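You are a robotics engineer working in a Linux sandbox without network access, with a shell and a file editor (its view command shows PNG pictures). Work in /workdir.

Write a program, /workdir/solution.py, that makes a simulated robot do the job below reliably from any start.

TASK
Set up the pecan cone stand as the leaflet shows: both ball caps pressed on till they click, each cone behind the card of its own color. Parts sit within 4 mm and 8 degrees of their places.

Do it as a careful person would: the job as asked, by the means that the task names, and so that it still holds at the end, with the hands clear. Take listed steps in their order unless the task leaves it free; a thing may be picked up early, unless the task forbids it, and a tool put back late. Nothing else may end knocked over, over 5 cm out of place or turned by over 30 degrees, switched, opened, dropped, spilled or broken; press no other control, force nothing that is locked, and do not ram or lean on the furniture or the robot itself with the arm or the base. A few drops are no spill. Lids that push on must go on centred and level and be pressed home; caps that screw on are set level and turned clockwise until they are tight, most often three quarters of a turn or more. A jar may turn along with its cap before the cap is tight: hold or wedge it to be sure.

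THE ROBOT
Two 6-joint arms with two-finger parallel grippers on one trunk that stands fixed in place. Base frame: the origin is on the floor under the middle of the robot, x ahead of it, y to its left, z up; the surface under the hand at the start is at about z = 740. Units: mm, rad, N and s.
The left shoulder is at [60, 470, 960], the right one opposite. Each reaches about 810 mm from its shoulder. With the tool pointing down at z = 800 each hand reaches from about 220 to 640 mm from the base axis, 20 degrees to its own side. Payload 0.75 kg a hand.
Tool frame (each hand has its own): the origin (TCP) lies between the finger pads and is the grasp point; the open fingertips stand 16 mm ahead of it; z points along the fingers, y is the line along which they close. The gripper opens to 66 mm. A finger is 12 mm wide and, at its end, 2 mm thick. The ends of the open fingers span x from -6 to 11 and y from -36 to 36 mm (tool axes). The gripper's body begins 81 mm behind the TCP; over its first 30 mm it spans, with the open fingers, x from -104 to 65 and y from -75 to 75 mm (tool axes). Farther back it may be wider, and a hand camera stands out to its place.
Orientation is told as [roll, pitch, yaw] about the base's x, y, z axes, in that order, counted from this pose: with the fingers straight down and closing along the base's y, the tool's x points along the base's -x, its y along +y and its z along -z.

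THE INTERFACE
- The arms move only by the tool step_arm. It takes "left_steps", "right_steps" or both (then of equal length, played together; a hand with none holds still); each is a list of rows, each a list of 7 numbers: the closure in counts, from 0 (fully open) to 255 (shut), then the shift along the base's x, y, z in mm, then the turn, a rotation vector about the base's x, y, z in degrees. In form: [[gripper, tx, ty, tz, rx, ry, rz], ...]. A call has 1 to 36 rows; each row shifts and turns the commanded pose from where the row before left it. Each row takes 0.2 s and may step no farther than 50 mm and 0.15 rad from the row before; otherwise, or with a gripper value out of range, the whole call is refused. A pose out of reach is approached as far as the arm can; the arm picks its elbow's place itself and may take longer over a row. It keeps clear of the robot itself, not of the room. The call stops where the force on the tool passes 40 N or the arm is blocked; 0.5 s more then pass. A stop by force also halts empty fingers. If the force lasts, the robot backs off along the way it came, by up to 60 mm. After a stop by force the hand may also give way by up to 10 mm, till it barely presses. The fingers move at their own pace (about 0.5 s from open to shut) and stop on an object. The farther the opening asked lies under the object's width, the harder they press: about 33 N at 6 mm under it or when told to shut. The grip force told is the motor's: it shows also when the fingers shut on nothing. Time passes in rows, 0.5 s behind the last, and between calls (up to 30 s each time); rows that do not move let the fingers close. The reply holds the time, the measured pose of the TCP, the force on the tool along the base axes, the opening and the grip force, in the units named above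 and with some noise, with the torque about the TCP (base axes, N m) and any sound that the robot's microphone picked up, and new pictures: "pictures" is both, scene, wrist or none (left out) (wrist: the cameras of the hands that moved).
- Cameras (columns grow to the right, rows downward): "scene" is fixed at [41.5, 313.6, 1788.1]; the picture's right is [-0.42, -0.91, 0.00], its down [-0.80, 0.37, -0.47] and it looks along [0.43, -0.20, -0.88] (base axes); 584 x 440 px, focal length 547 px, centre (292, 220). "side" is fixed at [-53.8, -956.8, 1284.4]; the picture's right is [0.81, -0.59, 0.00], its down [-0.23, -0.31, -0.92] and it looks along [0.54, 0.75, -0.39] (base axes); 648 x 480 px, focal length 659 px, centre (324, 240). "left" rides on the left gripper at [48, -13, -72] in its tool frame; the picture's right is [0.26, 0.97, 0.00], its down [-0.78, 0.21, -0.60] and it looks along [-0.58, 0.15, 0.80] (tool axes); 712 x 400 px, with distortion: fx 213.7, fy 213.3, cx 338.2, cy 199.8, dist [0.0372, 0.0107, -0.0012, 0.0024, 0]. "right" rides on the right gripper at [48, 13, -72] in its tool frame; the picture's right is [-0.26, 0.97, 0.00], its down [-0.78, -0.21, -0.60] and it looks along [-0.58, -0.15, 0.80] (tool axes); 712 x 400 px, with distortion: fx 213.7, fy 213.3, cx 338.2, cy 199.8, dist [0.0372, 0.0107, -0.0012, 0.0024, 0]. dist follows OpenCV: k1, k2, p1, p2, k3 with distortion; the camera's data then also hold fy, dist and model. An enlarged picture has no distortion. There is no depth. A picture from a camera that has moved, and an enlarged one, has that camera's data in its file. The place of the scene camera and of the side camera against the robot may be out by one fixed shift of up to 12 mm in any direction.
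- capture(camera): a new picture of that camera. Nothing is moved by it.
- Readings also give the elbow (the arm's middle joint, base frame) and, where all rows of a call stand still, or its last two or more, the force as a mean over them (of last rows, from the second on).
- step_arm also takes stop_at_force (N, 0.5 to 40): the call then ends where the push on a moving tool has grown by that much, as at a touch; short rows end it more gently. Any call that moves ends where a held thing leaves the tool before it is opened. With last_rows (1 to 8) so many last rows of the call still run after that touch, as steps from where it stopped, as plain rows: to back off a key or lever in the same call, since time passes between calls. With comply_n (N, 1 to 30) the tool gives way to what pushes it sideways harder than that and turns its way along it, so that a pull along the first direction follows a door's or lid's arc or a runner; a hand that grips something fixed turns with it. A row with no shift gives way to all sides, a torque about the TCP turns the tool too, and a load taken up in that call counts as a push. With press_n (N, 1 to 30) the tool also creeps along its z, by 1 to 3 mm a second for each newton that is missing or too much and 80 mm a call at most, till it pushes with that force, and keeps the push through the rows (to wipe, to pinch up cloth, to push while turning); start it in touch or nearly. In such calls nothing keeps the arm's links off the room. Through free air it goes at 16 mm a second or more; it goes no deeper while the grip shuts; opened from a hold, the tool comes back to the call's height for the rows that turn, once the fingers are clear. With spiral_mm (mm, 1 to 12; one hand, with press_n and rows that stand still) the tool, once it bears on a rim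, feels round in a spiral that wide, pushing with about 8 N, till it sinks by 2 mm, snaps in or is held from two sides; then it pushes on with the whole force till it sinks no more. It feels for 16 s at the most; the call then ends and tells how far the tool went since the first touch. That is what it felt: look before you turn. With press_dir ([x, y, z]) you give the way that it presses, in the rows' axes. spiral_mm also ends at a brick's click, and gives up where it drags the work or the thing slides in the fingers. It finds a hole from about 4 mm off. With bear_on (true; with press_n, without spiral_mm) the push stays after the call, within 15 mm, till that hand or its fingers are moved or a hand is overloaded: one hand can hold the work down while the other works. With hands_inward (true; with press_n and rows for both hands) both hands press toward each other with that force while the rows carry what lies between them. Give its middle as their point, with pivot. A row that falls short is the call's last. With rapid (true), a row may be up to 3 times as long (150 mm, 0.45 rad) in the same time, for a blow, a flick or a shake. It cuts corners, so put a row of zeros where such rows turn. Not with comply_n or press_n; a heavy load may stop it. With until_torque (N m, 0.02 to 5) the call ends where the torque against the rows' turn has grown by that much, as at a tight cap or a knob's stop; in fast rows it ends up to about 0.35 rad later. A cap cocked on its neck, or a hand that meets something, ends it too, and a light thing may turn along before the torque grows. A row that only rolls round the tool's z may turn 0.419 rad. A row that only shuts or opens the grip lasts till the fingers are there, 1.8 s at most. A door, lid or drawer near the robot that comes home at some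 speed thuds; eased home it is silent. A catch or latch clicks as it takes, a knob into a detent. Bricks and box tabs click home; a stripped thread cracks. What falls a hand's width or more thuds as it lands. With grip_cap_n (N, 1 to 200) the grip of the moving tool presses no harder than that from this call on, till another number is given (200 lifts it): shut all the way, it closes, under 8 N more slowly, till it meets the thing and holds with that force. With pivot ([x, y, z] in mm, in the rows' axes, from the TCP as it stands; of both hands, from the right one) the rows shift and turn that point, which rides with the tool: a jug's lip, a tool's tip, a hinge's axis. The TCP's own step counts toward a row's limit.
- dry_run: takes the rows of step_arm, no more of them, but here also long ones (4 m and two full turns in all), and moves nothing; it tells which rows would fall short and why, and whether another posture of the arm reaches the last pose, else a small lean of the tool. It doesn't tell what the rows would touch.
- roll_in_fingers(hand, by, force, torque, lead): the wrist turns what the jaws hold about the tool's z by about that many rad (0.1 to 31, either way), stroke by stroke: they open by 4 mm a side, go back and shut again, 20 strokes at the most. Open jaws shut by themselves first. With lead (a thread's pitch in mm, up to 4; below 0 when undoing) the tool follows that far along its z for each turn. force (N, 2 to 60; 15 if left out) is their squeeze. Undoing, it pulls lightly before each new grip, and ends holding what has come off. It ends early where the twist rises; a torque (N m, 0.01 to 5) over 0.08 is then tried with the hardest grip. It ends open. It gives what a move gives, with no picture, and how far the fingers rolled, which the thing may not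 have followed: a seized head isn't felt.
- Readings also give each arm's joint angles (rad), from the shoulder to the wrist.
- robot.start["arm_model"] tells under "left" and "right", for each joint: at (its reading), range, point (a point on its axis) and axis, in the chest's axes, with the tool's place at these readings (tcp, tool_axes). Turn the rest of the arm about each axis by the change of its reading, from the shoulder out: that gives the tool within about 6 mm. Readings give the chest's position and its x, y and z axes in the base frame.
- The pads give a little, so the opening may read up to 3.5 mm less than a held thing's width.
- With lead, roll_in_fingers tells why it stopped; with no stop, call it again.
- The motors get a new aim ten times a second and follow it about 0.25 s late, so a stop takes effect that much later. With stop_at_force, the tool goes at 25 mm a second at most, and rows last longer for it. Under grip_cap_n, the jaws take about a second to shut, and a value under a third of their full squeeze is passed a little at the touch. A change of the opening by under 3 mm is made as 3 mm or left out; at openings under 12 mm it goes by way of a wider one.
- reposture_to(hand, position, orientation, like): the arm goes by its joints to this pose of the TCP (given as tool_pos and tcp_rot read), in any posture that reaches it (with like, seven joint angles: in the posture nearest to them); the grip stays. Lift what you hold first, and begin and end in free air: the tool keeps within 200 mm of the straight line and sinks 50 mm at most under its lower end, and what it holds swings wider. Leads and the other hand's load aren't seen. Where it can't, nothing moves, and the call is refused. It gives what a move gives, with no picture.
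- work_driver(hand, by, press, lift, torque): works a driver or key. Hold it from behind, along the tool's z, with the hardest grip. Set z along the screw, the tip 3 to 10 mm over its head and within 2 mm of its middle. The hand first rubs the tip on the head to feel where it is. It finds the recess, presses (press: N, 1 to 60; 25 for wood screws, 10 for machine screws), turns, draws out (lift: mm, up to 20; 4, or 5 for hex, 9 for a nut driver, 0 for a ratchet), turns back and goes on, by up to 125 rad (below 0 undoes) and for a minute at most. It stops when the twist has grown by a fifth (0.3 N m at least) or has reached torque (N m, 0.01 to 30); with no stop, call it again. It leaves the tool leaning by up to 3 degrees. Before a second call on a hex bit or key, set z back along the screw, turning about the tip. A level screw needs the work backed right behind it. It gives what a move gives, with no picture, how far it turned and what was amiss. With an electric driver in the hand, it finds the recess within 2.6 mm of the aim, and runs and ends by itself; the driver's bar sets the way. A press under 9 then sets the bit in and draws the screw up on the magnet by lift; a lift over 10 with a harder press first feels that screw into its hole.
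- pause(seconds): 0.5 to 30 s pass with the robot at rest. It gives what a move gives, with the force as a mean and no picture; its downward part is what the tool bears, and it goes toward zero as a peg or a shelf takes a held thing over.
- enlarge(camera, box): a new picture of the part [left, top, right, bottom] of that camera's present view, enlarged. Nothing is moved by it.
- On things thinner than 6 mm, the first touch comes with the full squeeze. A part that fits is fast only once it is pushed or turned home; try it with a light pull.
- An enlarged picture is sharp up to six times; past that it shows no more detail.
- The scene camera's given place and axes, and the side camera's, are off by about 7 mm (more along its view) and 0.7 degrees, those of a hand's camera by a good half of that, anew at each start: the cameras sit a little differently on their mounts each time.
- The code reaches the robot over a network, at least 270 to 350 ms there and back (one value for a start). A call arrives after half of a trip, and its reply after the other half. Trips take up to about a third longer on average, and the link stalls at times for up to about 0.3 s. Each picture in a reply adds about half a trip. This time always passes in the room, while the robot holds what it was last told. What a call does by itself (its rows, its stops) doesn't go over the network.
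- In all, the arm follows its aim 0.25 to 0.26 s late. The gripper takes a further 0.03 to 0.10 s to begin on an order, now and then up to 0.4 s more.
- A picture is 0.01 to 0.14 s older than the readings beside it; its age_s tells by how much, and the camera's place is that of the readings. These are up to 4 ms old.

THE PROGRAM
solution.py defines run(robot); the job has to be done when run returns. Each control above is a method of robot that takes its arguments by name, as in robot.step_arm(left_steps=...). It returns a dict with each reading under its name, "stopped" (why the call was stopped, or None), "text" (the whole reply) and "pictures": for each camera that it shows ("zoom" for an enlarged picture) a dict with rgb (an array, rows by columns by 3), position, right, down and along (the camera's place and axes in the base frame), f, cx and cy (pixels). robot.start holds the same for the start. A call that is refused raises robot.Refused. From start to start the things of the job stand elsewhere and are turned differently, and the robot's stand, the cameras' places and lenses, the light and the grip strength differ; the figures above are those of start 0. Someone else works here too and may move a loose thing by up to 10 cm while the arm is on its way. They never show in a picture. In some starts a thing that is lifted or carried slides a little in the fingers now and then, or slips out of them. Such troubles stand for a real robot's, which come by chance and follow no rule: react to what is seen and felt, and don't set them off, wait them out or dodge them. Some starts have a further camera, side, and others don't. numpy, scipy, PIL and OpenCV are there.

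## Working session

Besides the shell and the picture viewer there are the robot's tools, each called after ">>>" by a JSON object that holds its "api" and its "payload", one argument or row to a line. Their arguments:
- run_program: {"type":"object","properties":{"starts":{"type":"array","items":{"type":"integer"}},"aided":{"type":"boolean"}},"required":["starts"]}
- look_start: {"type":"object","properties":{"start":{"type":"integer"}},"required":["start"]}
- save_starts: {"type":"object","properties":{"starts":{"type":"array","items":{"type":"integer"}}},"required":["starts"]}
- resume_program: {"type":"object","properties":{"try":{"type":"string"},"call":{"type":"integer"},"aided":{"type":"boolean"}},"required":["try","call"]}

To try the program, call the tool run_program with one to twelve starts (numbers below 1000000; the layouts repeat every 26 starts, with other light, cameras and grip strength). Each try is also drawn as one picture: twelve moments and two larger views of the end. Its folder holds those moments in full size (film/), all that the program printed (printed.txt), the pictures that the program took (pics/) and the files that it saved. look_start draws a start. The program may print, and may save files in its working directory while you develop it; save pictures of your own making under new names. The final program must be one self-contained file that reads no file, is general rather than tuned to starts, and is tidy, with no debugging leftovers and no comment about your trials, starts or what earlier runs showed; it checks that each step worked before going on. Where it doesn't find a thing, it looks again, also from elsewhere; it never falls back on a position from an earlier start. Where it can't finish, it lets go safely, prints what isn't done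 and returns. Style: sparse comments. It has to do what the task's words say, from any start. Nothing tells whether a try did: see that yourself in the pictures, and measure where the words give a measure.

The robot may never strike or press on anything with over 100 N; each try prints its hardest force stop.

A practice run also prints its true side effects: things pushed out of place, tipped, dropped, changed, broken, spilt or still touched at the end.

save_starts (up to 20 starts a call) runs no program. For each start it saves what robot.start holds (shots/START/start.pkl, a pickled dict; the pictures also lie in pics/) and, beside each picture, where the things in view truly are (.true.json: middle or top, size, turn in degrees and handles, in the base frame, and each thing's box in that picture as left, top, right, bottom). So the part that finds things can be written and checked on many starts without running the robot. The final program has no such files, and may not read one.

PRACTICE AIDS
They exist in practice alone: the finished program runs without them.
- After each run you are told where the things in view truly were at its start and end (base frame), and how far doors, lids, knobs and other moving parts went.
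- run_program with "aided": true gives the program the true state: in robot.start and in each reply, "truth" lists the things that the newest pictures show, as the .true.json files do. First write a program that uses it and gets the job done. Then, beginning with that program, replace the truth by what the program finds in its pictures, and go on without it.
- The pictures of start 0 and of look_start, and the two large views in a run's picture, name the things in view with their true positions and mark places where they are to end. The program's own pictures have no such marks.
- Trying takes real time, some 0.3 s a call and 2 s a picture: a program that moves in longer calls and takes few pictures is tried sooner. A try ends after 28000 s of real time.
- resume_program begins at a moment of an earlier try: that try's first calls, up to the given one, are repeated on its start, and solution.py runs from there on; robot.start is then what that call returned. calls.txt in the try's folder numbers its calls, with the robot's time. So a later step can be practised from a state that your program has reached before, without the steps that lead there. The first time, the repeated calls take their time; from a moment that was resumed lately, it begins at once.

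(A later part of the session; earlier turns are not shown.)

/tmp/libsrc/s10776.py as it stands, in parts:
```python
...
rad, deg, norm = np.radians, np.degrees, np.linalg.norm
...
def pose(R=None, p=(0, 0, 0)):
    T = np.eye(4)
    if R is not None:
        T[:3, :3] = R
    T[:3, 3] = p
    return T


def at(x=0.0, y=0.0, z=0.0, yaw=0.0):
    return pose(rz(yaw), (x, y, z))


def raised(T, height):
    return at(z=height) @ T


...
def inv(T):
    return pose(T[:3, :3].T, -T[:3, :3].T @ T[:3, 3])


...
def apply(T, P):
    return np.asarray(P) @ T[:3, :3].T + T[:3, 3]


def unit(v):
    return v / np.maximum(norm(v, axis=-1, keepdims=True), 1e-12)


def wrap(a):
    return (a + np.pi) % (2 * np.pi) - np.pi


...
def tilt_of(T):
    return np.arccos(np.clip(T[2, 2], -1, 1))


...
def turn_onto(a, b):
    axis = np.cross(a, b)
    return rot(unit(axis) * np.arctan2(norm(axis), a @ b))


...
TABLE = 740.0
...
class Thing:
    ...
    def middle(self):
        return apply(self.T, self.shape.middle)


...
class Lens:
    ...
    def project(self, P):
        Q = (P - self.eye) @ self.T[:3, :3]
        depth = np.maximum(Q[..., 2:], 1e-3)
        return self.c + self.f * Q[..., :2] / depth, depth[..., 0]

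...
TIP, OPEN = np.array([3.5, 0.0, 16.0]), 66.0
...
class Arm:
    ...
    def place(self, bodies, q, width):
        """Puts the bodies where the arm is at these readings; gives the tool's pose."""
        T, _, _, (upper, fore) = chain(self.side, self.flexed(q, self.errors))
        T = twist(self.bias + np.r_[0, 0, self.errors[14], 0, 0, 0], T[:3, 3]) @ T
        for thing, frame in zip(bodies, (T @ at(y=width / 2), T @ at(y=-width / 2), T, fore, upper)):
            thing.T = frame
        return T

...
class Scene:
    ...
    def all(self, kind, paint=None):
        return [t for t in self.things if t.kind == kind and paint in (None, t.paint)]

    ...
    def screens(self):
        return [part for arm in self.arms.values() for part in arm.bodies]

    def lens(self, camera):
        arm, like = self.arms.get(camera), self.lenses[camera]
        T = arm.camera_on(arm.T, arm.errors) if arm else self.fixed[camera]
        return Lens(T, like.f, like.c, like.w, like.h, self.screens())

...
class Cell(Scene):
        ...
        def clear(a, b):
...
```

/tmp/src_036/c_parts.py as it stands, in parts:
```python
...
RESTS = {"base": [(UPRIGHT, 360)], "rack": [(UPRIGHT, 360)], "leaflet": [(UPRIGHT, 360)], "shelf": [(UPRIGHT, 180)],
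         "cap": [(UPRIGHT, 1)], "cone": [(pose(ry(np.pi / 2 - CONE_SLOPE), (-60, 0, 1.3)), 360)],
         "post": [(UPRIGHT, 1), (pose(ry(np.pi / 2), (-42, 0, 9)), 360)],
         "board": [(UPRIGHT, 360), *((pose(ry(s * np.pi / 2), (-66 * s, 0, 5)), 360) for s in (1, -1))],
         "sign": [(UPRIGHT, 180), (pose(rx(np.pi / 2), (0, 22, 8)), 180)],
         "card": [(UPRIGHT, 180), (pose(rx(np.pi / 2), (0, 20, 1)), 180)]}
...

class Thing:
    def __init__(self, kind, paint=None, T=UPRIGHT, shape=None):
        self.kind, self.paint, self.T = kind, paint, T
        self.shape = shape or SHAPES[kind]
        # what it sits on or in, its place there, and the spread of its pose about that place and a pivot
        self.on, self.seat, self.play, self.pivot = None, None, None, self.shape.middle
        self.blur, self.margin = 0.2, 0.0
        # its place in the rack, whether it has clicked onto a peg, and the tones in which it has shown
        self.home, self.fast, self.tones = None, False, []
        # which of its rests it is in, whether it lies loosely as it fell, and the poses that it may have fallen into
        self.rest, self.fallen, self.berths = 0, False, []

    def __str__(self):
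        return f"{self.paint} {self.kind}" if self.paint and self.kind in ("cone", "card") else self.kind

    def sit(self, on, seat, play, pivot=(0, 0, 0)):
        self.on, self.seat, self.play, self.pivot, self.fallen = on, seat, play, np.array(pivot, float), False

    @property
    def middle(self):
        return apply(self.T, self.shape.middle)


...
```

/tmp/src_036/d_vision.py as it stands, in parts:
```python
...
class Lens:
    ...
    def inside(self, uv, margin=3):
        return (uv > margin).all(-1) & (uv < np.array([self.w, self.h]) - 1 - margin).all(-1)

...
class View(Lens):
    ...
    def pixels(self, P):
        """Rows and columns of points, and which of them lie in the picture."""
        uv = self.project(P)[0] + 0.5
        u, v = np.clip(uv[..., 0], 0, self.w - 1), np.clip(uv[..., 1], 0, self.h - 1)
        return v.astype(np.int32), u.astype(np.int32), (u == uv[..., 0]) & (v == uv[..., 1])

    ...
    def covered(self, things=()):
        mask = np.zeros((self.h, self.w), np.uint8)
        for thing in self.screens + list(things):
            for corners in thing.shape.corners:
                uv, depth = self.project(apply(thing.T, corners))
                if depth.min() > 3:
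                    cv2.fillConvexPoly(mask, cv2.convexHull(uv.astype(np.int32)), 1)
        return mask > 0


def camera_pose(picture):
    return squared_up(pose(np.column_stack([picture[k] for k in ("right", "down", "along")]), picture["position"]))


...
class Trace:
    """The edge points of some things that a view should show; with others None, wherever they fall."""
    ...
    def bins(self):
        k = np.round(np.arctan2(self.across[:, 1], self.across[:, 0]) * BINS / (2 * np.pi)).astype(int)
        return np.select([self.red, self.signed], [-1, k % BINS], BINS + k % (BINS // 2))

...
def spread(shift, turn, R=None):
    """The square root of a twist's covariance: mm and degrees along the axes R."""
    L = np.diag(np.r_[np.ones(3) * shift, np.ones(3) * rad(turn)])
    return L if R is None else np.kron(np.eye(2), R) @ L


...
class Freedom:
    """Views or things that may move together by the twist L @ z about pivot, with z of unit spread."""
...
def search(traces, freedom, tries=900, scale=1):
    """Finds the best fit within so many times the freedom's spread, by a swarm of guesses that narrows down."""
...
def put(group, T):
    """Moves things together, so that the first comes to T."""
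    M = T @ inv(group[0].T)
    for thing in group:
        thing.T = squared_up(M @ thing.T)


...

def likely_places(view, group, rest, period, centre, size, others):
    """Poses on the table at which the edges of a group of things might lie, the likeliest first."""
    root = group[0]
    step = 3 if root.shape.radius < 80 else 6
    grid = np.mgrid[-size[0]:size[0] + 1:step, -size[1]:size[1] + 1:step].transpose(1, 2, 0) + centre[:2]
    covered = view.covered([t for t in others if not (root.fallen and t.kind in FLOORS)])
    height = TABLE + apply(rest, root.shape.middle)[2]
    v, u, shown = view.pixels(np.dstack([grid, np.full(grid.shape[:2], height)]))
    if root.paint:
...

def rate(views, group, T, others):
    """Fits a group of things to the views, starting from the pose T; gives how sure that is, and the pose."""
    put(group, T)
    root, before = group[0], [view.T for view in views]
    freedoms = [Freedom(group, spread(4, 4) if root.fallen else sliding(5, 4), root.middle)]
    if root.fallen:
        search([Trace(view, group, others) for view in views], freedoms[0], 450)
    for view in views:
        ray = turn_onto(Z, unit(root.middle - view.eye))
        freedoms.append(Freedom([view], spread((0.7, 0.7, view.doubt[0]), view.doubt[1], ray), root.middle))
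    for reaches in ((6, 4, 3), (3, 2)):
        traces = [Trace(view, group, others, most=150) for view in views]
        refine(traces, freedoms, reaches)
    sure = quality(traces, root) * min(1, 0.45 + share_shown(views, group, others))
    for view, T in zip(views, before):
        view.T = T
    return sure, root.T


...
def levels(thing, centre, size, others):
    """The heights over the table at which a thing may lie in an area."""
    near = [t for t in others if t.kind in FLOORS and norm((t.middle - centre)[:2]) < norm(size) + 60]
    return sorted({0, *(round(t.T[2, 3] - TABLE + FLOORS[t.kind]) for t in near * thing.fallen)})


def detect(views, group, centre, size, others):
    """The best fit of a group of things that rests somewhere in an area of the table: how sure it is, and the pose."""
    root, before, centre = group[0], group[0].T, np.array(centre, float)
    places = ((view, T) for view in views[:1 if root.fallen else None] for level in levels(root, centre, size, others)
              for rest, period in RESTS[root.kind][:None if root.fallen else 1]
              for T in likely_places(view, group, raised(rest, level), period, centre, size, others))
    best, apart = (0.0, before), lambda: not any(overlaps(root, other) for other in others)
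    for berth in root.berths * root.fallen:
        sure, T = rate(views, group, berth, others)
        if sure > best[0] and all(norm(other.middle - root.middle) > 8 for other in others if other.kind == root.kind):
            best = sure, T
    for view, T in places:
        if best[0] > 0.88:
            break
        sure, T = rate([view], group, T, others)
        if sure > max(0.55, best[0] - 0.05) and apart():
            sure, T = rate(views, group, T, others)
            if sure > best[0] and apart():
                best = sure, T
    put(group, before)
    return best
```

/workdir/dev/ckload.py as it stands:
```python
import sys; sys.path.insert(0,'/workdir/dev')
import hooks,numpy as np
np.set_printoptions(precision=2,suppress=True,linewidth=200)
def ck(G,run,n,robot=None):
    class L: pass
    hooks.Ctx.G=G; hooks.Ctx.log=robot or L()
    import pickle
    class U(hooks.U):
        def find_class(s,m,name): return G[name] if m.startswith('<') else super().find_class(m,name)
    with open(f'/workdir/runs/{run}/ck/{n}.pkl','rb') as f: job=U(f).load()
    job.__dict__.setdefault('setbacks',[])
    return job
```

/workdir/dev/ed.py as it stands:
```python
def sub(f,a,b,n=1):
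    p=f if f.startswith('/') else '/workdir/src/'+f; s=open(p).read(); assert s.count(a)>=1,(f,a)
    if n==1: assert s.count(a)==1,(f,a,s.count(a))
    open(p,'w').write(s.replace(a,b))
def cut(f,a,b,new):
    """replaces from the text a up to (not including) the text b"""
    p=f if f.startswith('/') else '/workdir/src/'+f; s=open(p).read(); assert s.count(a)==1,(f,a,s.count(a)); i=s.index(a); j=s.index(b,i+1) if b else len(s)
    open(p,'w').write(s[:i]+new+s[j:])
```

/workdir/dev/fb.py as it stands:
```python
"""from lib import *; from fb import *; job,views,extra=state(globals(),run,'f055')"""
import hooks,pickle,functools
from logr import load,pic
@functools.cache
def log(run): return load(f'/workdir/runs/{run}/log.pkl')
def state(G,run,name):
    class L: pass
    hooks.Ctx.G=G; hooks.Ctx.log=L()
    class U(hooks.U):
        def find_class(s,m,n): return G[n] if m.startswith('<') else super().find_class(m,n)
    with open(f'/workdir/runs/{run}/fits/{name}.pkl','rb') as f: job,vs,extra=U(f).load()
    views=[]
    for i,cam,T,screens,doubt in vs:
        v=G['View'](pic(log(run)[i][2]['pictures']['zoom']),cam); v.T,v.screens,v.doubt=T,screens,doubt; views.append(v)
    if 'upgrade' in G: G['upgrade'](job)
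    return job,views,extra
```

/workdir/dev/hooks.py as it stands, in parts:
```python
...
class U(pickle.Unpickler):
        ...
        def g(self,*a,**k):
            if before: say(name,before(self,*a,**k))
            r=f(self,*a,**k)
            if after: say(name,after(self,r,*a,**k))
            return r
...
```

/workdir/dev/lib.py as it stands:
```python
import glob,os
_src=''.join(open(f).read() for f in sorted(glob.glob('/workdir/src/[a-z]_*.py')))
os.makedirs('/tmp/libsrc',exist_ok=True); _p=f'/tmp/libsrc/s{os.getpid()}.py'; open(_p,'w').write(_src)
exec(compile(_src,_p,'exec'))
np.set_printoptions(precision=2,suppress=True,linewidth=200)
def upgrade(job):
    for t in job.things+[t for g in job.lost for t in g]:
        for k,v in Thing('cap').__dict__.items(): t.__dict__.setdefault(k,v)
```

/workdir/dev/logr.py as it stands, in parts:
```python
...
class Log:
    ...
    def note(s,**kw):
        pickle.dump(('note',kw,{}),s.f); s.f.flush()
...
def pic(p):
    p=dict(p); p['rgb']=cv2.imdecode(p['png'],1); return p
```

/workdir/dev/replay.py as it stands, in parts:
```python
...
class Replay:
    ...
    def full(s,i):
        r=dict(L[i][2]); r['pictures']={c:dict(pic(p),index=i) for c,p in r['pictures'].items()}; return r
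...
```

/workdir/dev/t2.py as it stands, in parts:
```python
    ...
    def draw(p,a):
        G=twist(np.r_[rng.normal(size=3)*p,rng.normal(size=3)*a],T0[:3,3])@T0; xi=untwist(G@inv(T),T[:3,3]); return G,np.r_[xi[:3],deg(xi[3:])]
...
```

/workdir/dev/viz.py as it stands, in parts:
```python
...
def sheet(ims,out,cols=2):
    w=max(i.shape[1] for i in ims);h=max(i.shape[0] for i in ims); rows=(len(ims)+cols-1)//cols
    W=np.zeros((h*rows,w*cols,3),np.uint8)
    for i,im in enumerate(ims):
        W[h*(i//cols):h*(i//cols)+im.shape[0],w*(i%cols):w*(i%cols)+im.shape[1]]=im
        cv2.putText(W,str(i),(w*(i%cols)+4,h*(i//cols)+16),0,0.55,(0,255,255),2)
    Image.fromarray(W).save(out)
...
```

View /tmp/v.jpg

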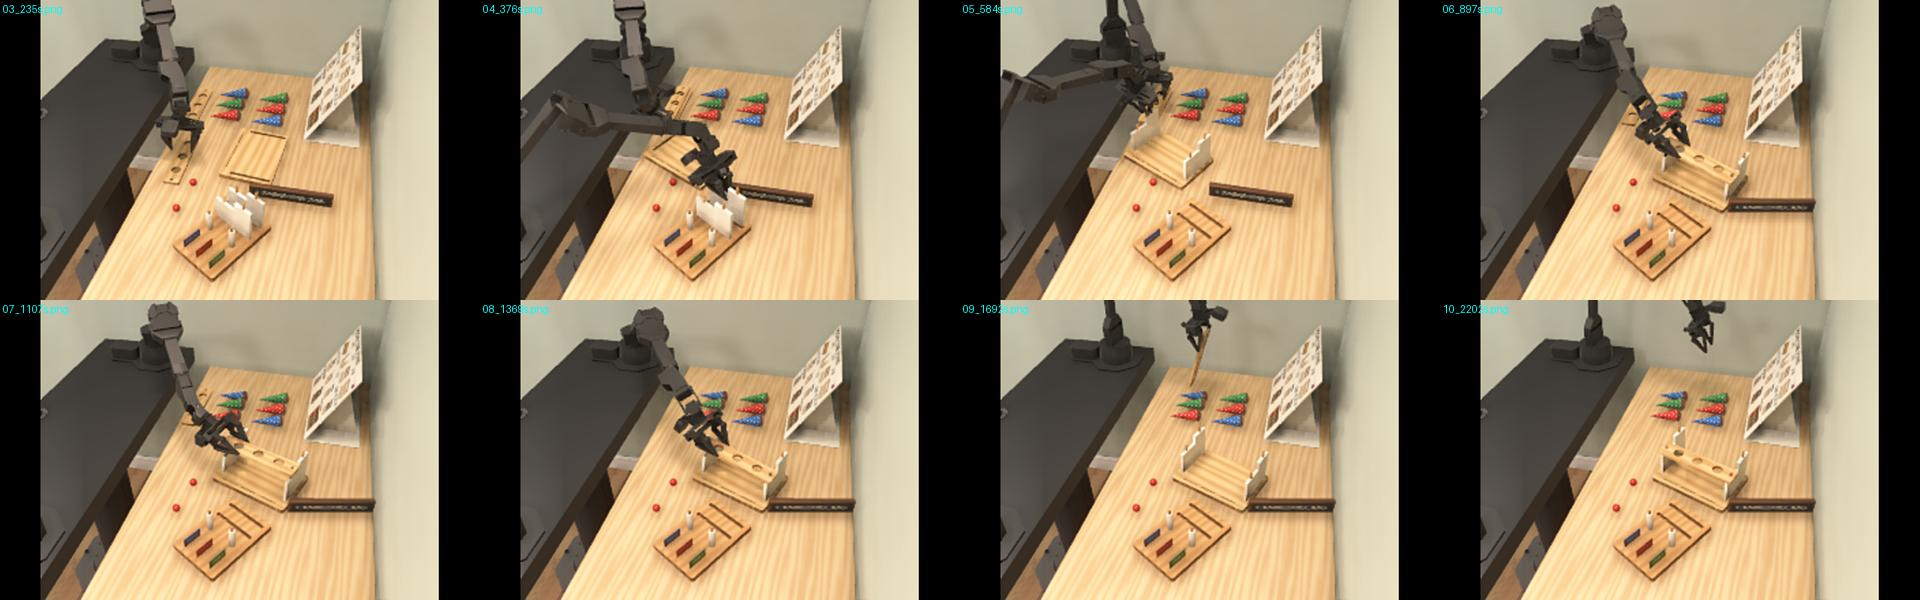

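```bash
cd /workdir; export OMP_NUM_THREADS=1; cat > dev/lostcase.py <<'E'
"""cases(G): job + views of a recover in which a part stayed lost"""
import re,numpy as np
from ckload import ck
from fb import log
from logr import pic
def case(G,run,k=0):
    txt=open(f'/workdir/runs/{run}/dev.txt').read()
    drops=[int(n) for n in re.findall(r'\[(\d+)\] TEST DROP',txt)]; a=drops[k]
    b=min(int(n) for n in re.findall(r'\[(\d+)\] CHECKPOINT recover',txt) if int(n)>a)
    job=ck(G,run,b); L=log(run); views=[]; parked={n:x.q for n,x in job.arms.items()}
    for i in range(a,b+1):
        n,kw,r=L[i]
        if 'left_tool_pos' in r:
            for arm in job.arms.values(): arm.bias=np.zeros(6); arm.note(r)
        if n=='enlarge':
            v=G['View'](pic(r['pictures']['zoom']),kw['camera']); lens=job.lens(v.camera); v.T=lens.T; v.screens=[G['copy'](p) for p in job.screens()]; views.append(v)
            if v.camera in job.fixed: v.doubt=(12,.5)
    return job,views,L[b][2].get('truth') or L[b-1][2].get('truth')
E
cat > /tmp/p3.py <<'E'
import sys; sys.path.insert(0,'/workdir/dev')
from lib import *; from lostcase import *; from viz import *
L=log('036_start77'); print(L[271][2]['left_tool_pos'],L[271][2]['left_tcp_rot'])
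j=ck(globals(),'036_start77',263); t=[t for t in j.all('shelf') if t.fallen][0]; a=j.arms['left']; a.note(L[271][2]); print(apply(inv(t.T)@a.T,TIP), t.T[:3].round(2))
ims=[]
for run,k in (('036_start80',2),('036_start86',0),('036_start76',2),('036_start88',1)):
    job,views,truth=case(globals(),run,k); t=[g[0] for g in job.lost if g[0].kind in('shelf','board')][0]
    print(run,[v.camera[0:2] for v in views],t.middle.round(0))
    w=[v for v in views if v.camera in job.arms][0]; f=[min((v for v in views if v.camera==c),key=lambda v:norm(v.project(np.r_[t.middle[:2],TABLE])[0]-[v.w/2,v.h/2])) for c in job.fixed]
    ims+=[v.rgb for v in [w]+f]
sheet(ims,'/tmp/v.jpg',3)
E
python3 /tmp/p3.py; cat dev/viz.py
```

```text
[338.7, 198.2, 775.7] [-0.162, -0.3, -2.629]
[48.35  2.72  2.87] [[  0.9   -0.43   0.01 291.15]
 [  0.43   0.88  -0.2  185.79]
 [  0.08   0.19   0.98 751.16]]
036_start80 ['sc', 'sc', 'sc', 'si', 'si', 'si', 'le', 'le', 'le', 'ri', 'ri', 'le', 'le', 'le', 'ri', 'ri', 'le', 'ri', 'ri'] [348.  71. 978.]
036_start86 ['sc', 'sc', 'sc', 'si', 'si', 'si', 'le', 'le', 'le', 'le', 'ri', 'le', 'ri', 'le', 'le', 'ri', 'ri', 'ri', 'ri'] [ 285.  152. 1079.]
036_start76 ['sc', 'sc', 'sc', 'si', 'si', 'si', 'le', 'le', 'le', 'le', 'le', 'le', 'le', 'le', 'ri', 'ri', 'ri', 'ri', 'ri', 'ri'] [453. 267. 913.]
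036_start88 ['sc', 'sc', 'sc', 'si', 'si', 'si', 'ri', 'ri', 'ri', 'ri', 'ri', 'ri', 'ri', 'le', 'le', 'le', 'le', 'le', 'le'] [ 486. -193.  973.]
import numpy as np, cv2
from PIL import Image
def draw(traces,s=2,meas=True):
    v=traces[0].view
    im=cv2.resize(v.rgb,None,fx=s,fy=s,interpolation=cv2.INTER_CUBIC)
    for t in traces:
        if not len(t): continue
        t.update(); o,c=t.measure(2)
        for p,oo,cc in zip(t.uv,o,c):
            col=(0,255,0) if (abs(oo)<1.3 and cc>0) else (255,0,255)
            cv2.circle(im,tuple(int(round(x*16)) for x in (p+.5)*s-.5),int(16*(1.0 if s<1.5 else 1.3)),col,-1,cv2.LINE_AA,4)
    return im
def sheet(ims,out,cols=2):
    w=max(i.shape[1] for i in ims);h=max(i.shape[0] for i in ims); rows=(len(ims)+cols-1)//cols
    W=np.zeros((h*rows,w*cols,3),np.uint8)
    for i,im in enumerate(ims):
        W[h*(i//cols):h*(i//cols)+im.shape[0],w*(i%cols):w*(i%cols)+im.shape[1]]=im
        cv2.putText(W,str(i),(w*(i%cols)+4,h*(i//cols)+16),0,0.55,(0,255,255),2)
    Image.fromarray(W).save(out)
def plot(curves,w=640,h=170,title=''):
    im=np.full((h,w,3),255,np.uint8); allv=np.concatenate(curves); lo,hi=allv.min(),allv.max(); hi=max(hi,lo+1e-6)
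    Y=lambda v:int(h-10-(v-lo)/(hi-lo)*(h-20)); step=10**np.floor(np.log10((hi-lo)/1.5))
    for g in np.arange(np.ceil(lo/step)*step,hi,step): cv2.line(im,(0,Y(g)),(w,Y(g)),(225,225,225)); cv2.putText(im,'%g'%round(g,6),(0,Y(g)),0,.35,(90,90,90))
    for c,col in zip(curves,((220,0,0),(0,0,220),(0,150,0),(200,130,0))):
        P=np.array([(30+i*(w-40)//max(len(c)-1,1),Y(v)) for i,v in enumerate(c)],np.int32); cv2.polylines(im,[P],False,col,1,cv2.LINE_AA)
        for p in P: cv2.circle(im,tuple(int(x) for x in p),2,col,-1)
    cv2.rectangle(im,(0,0),(w-1,h-1),(0,0,0)); cv2.putText(im,title,(40,14),0,.45,(0,0,0)); return im
```

View /tmp/v.jpg

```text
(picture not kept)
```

```bash
cd /workdir; export OMP_NUM_THREADS=1; cat > /tmp/e4.py <<'E'
import sys; sys.path.insert(0,'/workdir/dev')
from ed import *
sub('c_parts.py','''

class Thing:''','''

def leanings(kind):
    """Turns that cover the ways in which a thing may lie askew, without those that look alike."""
    z = np.arange(119, -120, -2) / 120
    x, y = (np.sqrt(1 - z * z) * f(2.4 * np.arange(120)) for f in (np.cos, np.sin))
    keep = {"board": z > -0.5, "cap": z == z[0], "cone": (x > 0) & (abs(y) < 0.2), "post": (x > 0) & (abs(y) < 0.2)}
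    return [turn_onto(up, Z) for up in np.c_[x, y, z][keep.get(kind, (z > 0) & (x > -0.1) & (x < 0.8))]]


class Thing:''')
sub('d_vision.py','''def camera_pose(picture):''','''    def outlined(self, things):
        """The pixels along the edges of these things."""
        mask = np.zeros((self.h, self.w), np.uint8)
        mask[self.pixels(Trace(self, things, pitch=2, most=9999).P)[:2]] = 1
        return cv2.dilate(mask, np.ones((7, 7), np.uint8)) > 0


def camera_pose(picture):''')
sub('d_vision.py','''        return mask > 0


    def outlined''','''        return mask > 0

    def outlined''')
cut('d_vision.py','def likely_places(','def rate(','''def likely_places(view, group, rests, centre, size, others, most=7):
    """Poses at which the edges of a group of things might lie, the likeliest first.

    rests are its poses over a point of the table, each with the turn that changes nothing."""
    root = group[0]
    step = 3 if root.shape.radius < 80 else 6
    area = np.mgrid[-size[0]:size[0] + 1:step, -size[1]:size[1] + 1:step].transpose(1, 2, 0) + centre[:2]
    covered = view.covered([t for t in others if not root.fallen or t.kind in ("leaflet", root.kind)])
    if root.fallen:
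        covered |= view.outlined(others)
    painted = root.paint and cv2.blur((view.painted(root.paint) & ~covered).astype(np.float32), (5, 5)) > 0.3
    K = np.array([[view.f, 0, view.c[0]], [0, view.f, view.c[1]], [0, 0, 1]]) @ view.T[:3, :3].T
    onto_grid, near, places = step * K[:, [1, 0, 2]], None, []
    for rest, period in rests:
        v, u, shown = view.pixels(np.dstack([area, np.full(area.shape[:2], TABLE + apply(rest, root.shape.middle)[2])]))
        shown &= painted[v, u] if root.paint else True
        if not shown.any():
            continue
        centre = area[shown].mean(0)
        rows, cols = (np.flatnonzero(shown.any(axis)) for axis in (1, 0))
        grid, shown = (a[rows[0]:rows[-1] + 1, cols[0]:cols[-1] + 1] for a in (area, shown))
        if near is None:
            width = 0.7 * step * view.f / norm(np.r_[centre, TABLE] - view.eye)
            near = (255 / (1 + (np.arange(256) / (2 * width)) ** 2)).astype(np.uint8)[view.distances]
            near[:, covered] = 64
        yaws = rad(np.arange(0, period, 5))
        fits = np.zeros((len(yaws),) + shown.shape, np.float32)
        for fit, yaw in zip(fits, yaws):
            put(group, at(*centre, TABLE, yaw) @ rest)
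            trace = Trace(view, group, None, pitch=3, most=70)
            for P, k in zip(trace.P + np.r_[grid[0, 0] - centre, 0] - view.eye, trace.bins()):
                onto_grid[:, 2] = K @ P
                fit += cv2.warpPerspective(near[k], onto_grid, shown.shape[::-1],
                                           flags=cv2.WARP_INVERSE_MAP | cv2.INTER_NEAREST, borderValue=64)
            fit *= shown / (255 * max(len(trace), 1))
        for _ in range(7):
            i, *cell = np.unravel_index(fits.argmax(), fits.shape)
            places.append((fits.max(), at(*grid[tuple(cell)], TABLE, yaws[i]) @ rest))
            fits[(abs(wrap(yaws - yaws[i])) < 0.4)[:, None, None] & (norm(grid - grid[tuple(cell)], axis=2) < 18)] = 0
    return [T for fit, T in sorted(places, key=lambda place: -place[0])[:most] if fit > 0.36]


def askew_places(views, group, centre, size, others):
    """Poses in which a fallen thing might lean on others or lie on top of them, by what the scene camera shows."""
    root, ground = group[0], np.r_[centre[:2], TABLE + 50]
    rests = [(pose(R, height * Z - R @ root.shape.middle), 1 if root.kind == "cap" else 360)
             for R in leanings(root.kind) for height in (35, 100)]
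    scenes = sorted((view for view in views if view.camera == "scene"), key=lambda view: norm(view.project(ground)[0] - [view.w / 2, view.h / 2]))
    for view in scenes[:2]:
        for T in likely_places(view, group, rests, centre, size + 50, others, 14):
            put(group, T)
            ray = turn_onto(Z, unit(root.middle - view.eye))
            for scale in (1, 0.4):
                free = Freedom(group, scale * spread((4, 4, 30), (12, 12, 3), ray), root.middle)
                search([Trace(some, group, others) for some in views], free)
            yield root.T


''')
cut('d_vision.py','    root, before, centre = group[0], group[0].T, np.array(centre, float)','    best, apart','''    root, before, centre, size = group[0], group[0].T, np.array(centre, float), np.array(size)
    astray = root.fallen and norm((root.middle - centre)[:2]) < 150
    places = ((view, T) for view in views[:1 if root.fallen else None] for level in levels(root, centre, size, others)
              for rest, period in RESTS[root.kind][:None if root.fallen else 1]
              for T in likely_places(view, group, [(raised(rest, level), period)], centre, size, others))
''')
sub('d_vision.py','''                best = sure, T
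    put(group, before)''','''                best = sure, T
    for T in askew_places(views, group, centre, size, others) if astray and best[0] < 0.75 else ():
        sure, T = rate(views, group, T, others)
        if sure > best[0] and apart():
            best = sure, T
        if best[0] > 0.8:
            break
    put(group, before)''')
E
python3 /tmp/e4.py; cat > /tmp/p4.py <<'E'
import sys,time; sys.path.insert(0,'/workdir/dev')
import lib
from lib import *; from lostcase import *; from viz import *
print({k:len(leanings(k)) for k in ('board','shelf','cone','post','card','cap')})
ims=[]; _rate=lib.rate; seen=[]
def rate2(views,*a):
    r=_rate(views,*a); seen.append((len(views),round(r[0],2))); return r
lib.rate=rate2
for run,k in [(('036_start80',2),('036_start86',0),('036_start76',2),('036_start88',1))[int(i)] for i in sys.argv[1]]:
  job,views,truth=case(globals(),run,k); g=[g for g in job.lost if g[0].kind in('shelf','board')][0]; t=g[0]; spot=np.r_[t.middle[:2],TABLE]; T0=t.T
  for cams in (('scene','side'),('scene',)):
    vs=[[v for v in views if v.camera in job.arms][0]]+[v for v in views if v.camera in cams and v.inside(v.project(spot)[0])]
    t0=time.time(); seen.clear(); t.T=T0; sure,T=detect(vs,g,spot,(160,190),job.things); t.T=T
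    print(run,[v.camera[:2] for v in vs],round(sure,2),t.middle.round(0),f'tilt {deg(tilt_of(T)):.0f} {time.time()-t0:.0f}s',[s for n,s in seen if n>1][-16:])
    ims+=[cv2.resize(draw([Trace(v,g,job.things)],1),None,fx=.7,fy=.7,interpolation=cv2.INTER_AREA) for v in vs[:2]]
sheet(ims,f'/tmp/v{sys.argv[1]}.jpg',4)
E
python3 /tmp/p4.py 01 > /tmp/a.txt & python3 /tmp/p4.py 23; wait; cat /tmp/a.txt; python3 mont.py /tmp/v.jpg 1 1 /tmp/v01.jpg /tmp/v23.jpg
```

```text
{'board': 90, 'shelf': 28, 'cone': 13, 'post': 13, 'card': 28, 'cap': 1}
036_start76 ['le', 'sc', 'sc', 'si', 'si', 'si'] 0.46 [467. 257. 760.] tilt 42 44s [0.3, 0.36, 0.31, 0.4, 0.36, 0.22, 0.3, 0.4, 0.26, 0.48, 0.19, 0.29, 0.32, 0.3, 0.42, 0.23]
036_start76 ['le', 'sc', 'sc'] 0.42 [513. 216. 814.] tilt 82 39s [0.25, 0.3, 0.26, 0.27, 0.18, 0.25, 0.07, 0.15, 0.42, 0.43, 0.78, 0.42, 0.3, 0.32, 0.36, 0.29]
036_start88 ['ri', 'sc', 'sc', 'si', 'si'] 0.41 [ 481. -261.  855.] tilt 103 81s [0.58, 0.34, 0.53, 0.41, 0.78, 0.33, 0.84, 0.29, 0.63, 0.6, 0.63, 0.77, 0.64, 0.55, 0.65, 0.37]
036_start88 ['ri', 'sc', 'sc'] 0.81 [ 600. -261.  868.] tilt 57 98s [0.73, 0.73, 0.63, 0.71, 0.35, 0.29, 0.34, 0.72, 0.46, 0.76, 0.4, 0.6, 0.63, 0.77, 0.66, 0.81]
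{'board': 90, 'shelf': 28, 'cone': 13, 'post': 13, 'card': 28, 'cap': 1}
036_start80 ['le', 'sc', 'sc', 'sc', 'si', 'si', 'si'] 0.98 [374. -76. 731.] tilt 107 24s [0.87, 0.31, 0.42, 0.6, 0.98]
036_start80 ['le', 'sc', 'sc', 'sc'] 0.96 [370. -73. 731.] tilt 104 17s [0.9, 0.29, 0.0, 0.27, 0.96]
036_start86 ['le', 'sc', 'sc', 'sc', 'si', 'si'] 0.94 [232.  -1. 807.] tilt 90 20s [0.66, 0.2, 0.4, 0.27, 0.42, 0.21, 0.27, 0.16, 0.22, 0.39, 0.21, 0.34, 0.15, 0.12, 0.94]
036_start86 ['le', 'sc', 'sc', 'sc'] 0.94 [232.  -1. 807.] tilt 90 17s [0.67, 0.25, 0.35, 0.07, 0.37, 0.21, 0.25, 0.16, 0.22, 0.4, 0.39, 0.39, 0.15, 0.33, 0.94]
```

View /tmp/v.jpg

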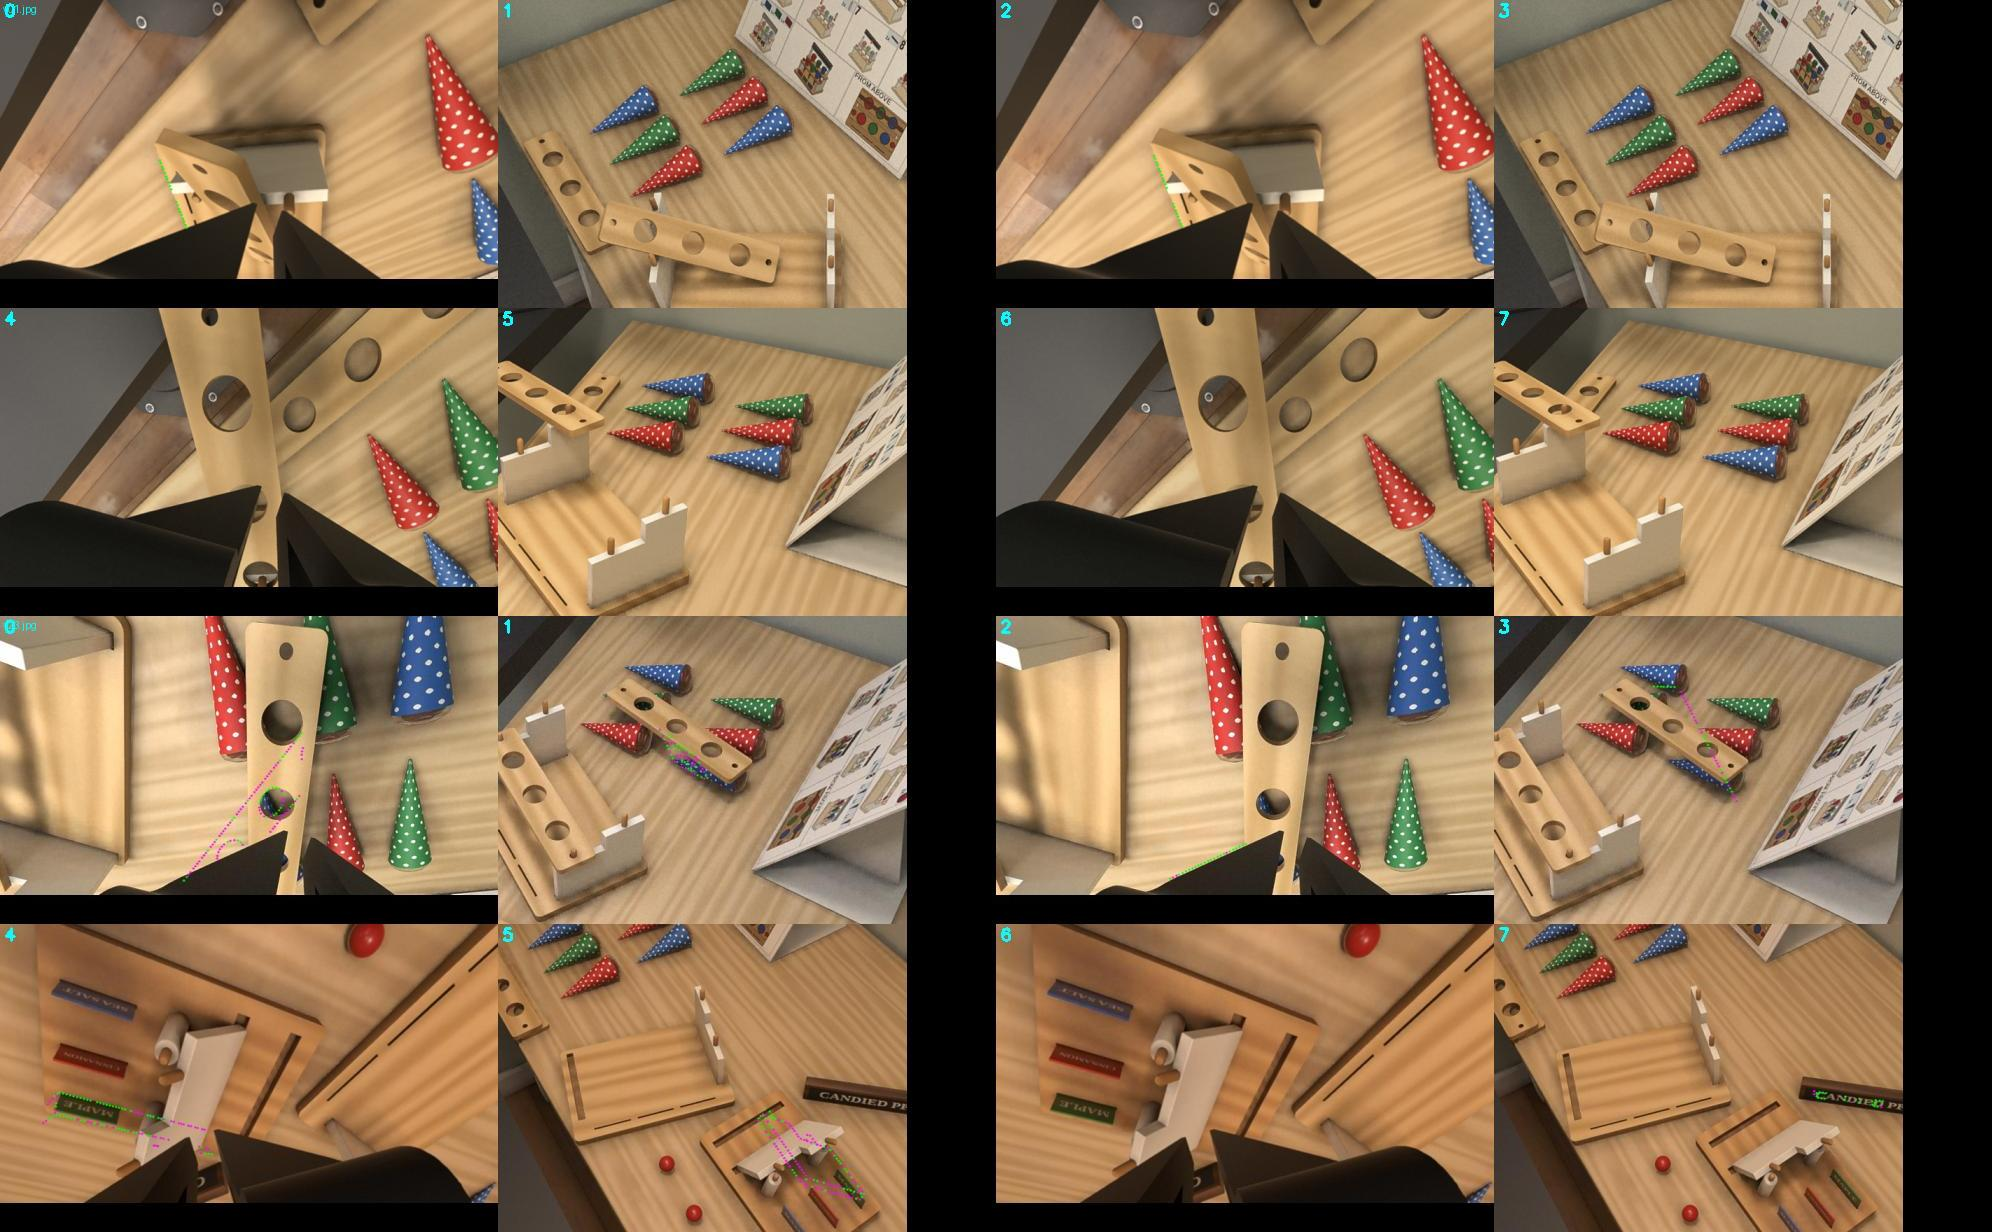

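```bash
cd /workdir && mkdir -p /tmp/src_tilt && cp src/*.py /tmp/src_tilt/ && cp /tmp/src_036/{c_parts,d_vision}.py src/ && diff -rq src /tmp/src_036; wc -l src/*.py; cat dev/cfg.py
```

```text
   110 src/a_geom.py
   165 src/b_shape.py
   140 src/c_parts.py
   467 src/d_vision.py
   281 src/e_arm.py
   220 src/f_sight.py
   238 src/g_motion.py
   301 src/h_plan.py
   204 src/i_skill.py
   431 src/j_job.py
  2557 total
DROPS={80:{'right end board':.5,'left end board':.7,'front shelf':.7},
88:{'right end board':.9,'left end board':.25,'front shelf':.9},
86:{'front shelf':.5,'back shelf':.9},
76:{'right end board':.7,'left end board':.9,'back shelf':.7},
77:{'left end board':.5,'front shelf':.3,'back shelf':.5},
75:{'right end board':.3,'front shelf':.8},
78:{'left end board':.8,'back shelf':.8},
79:{'right end board':.6,'front shelf':.6}}
ONLY=('board','shelf')
NO_SIDE=(77,78,79)
```

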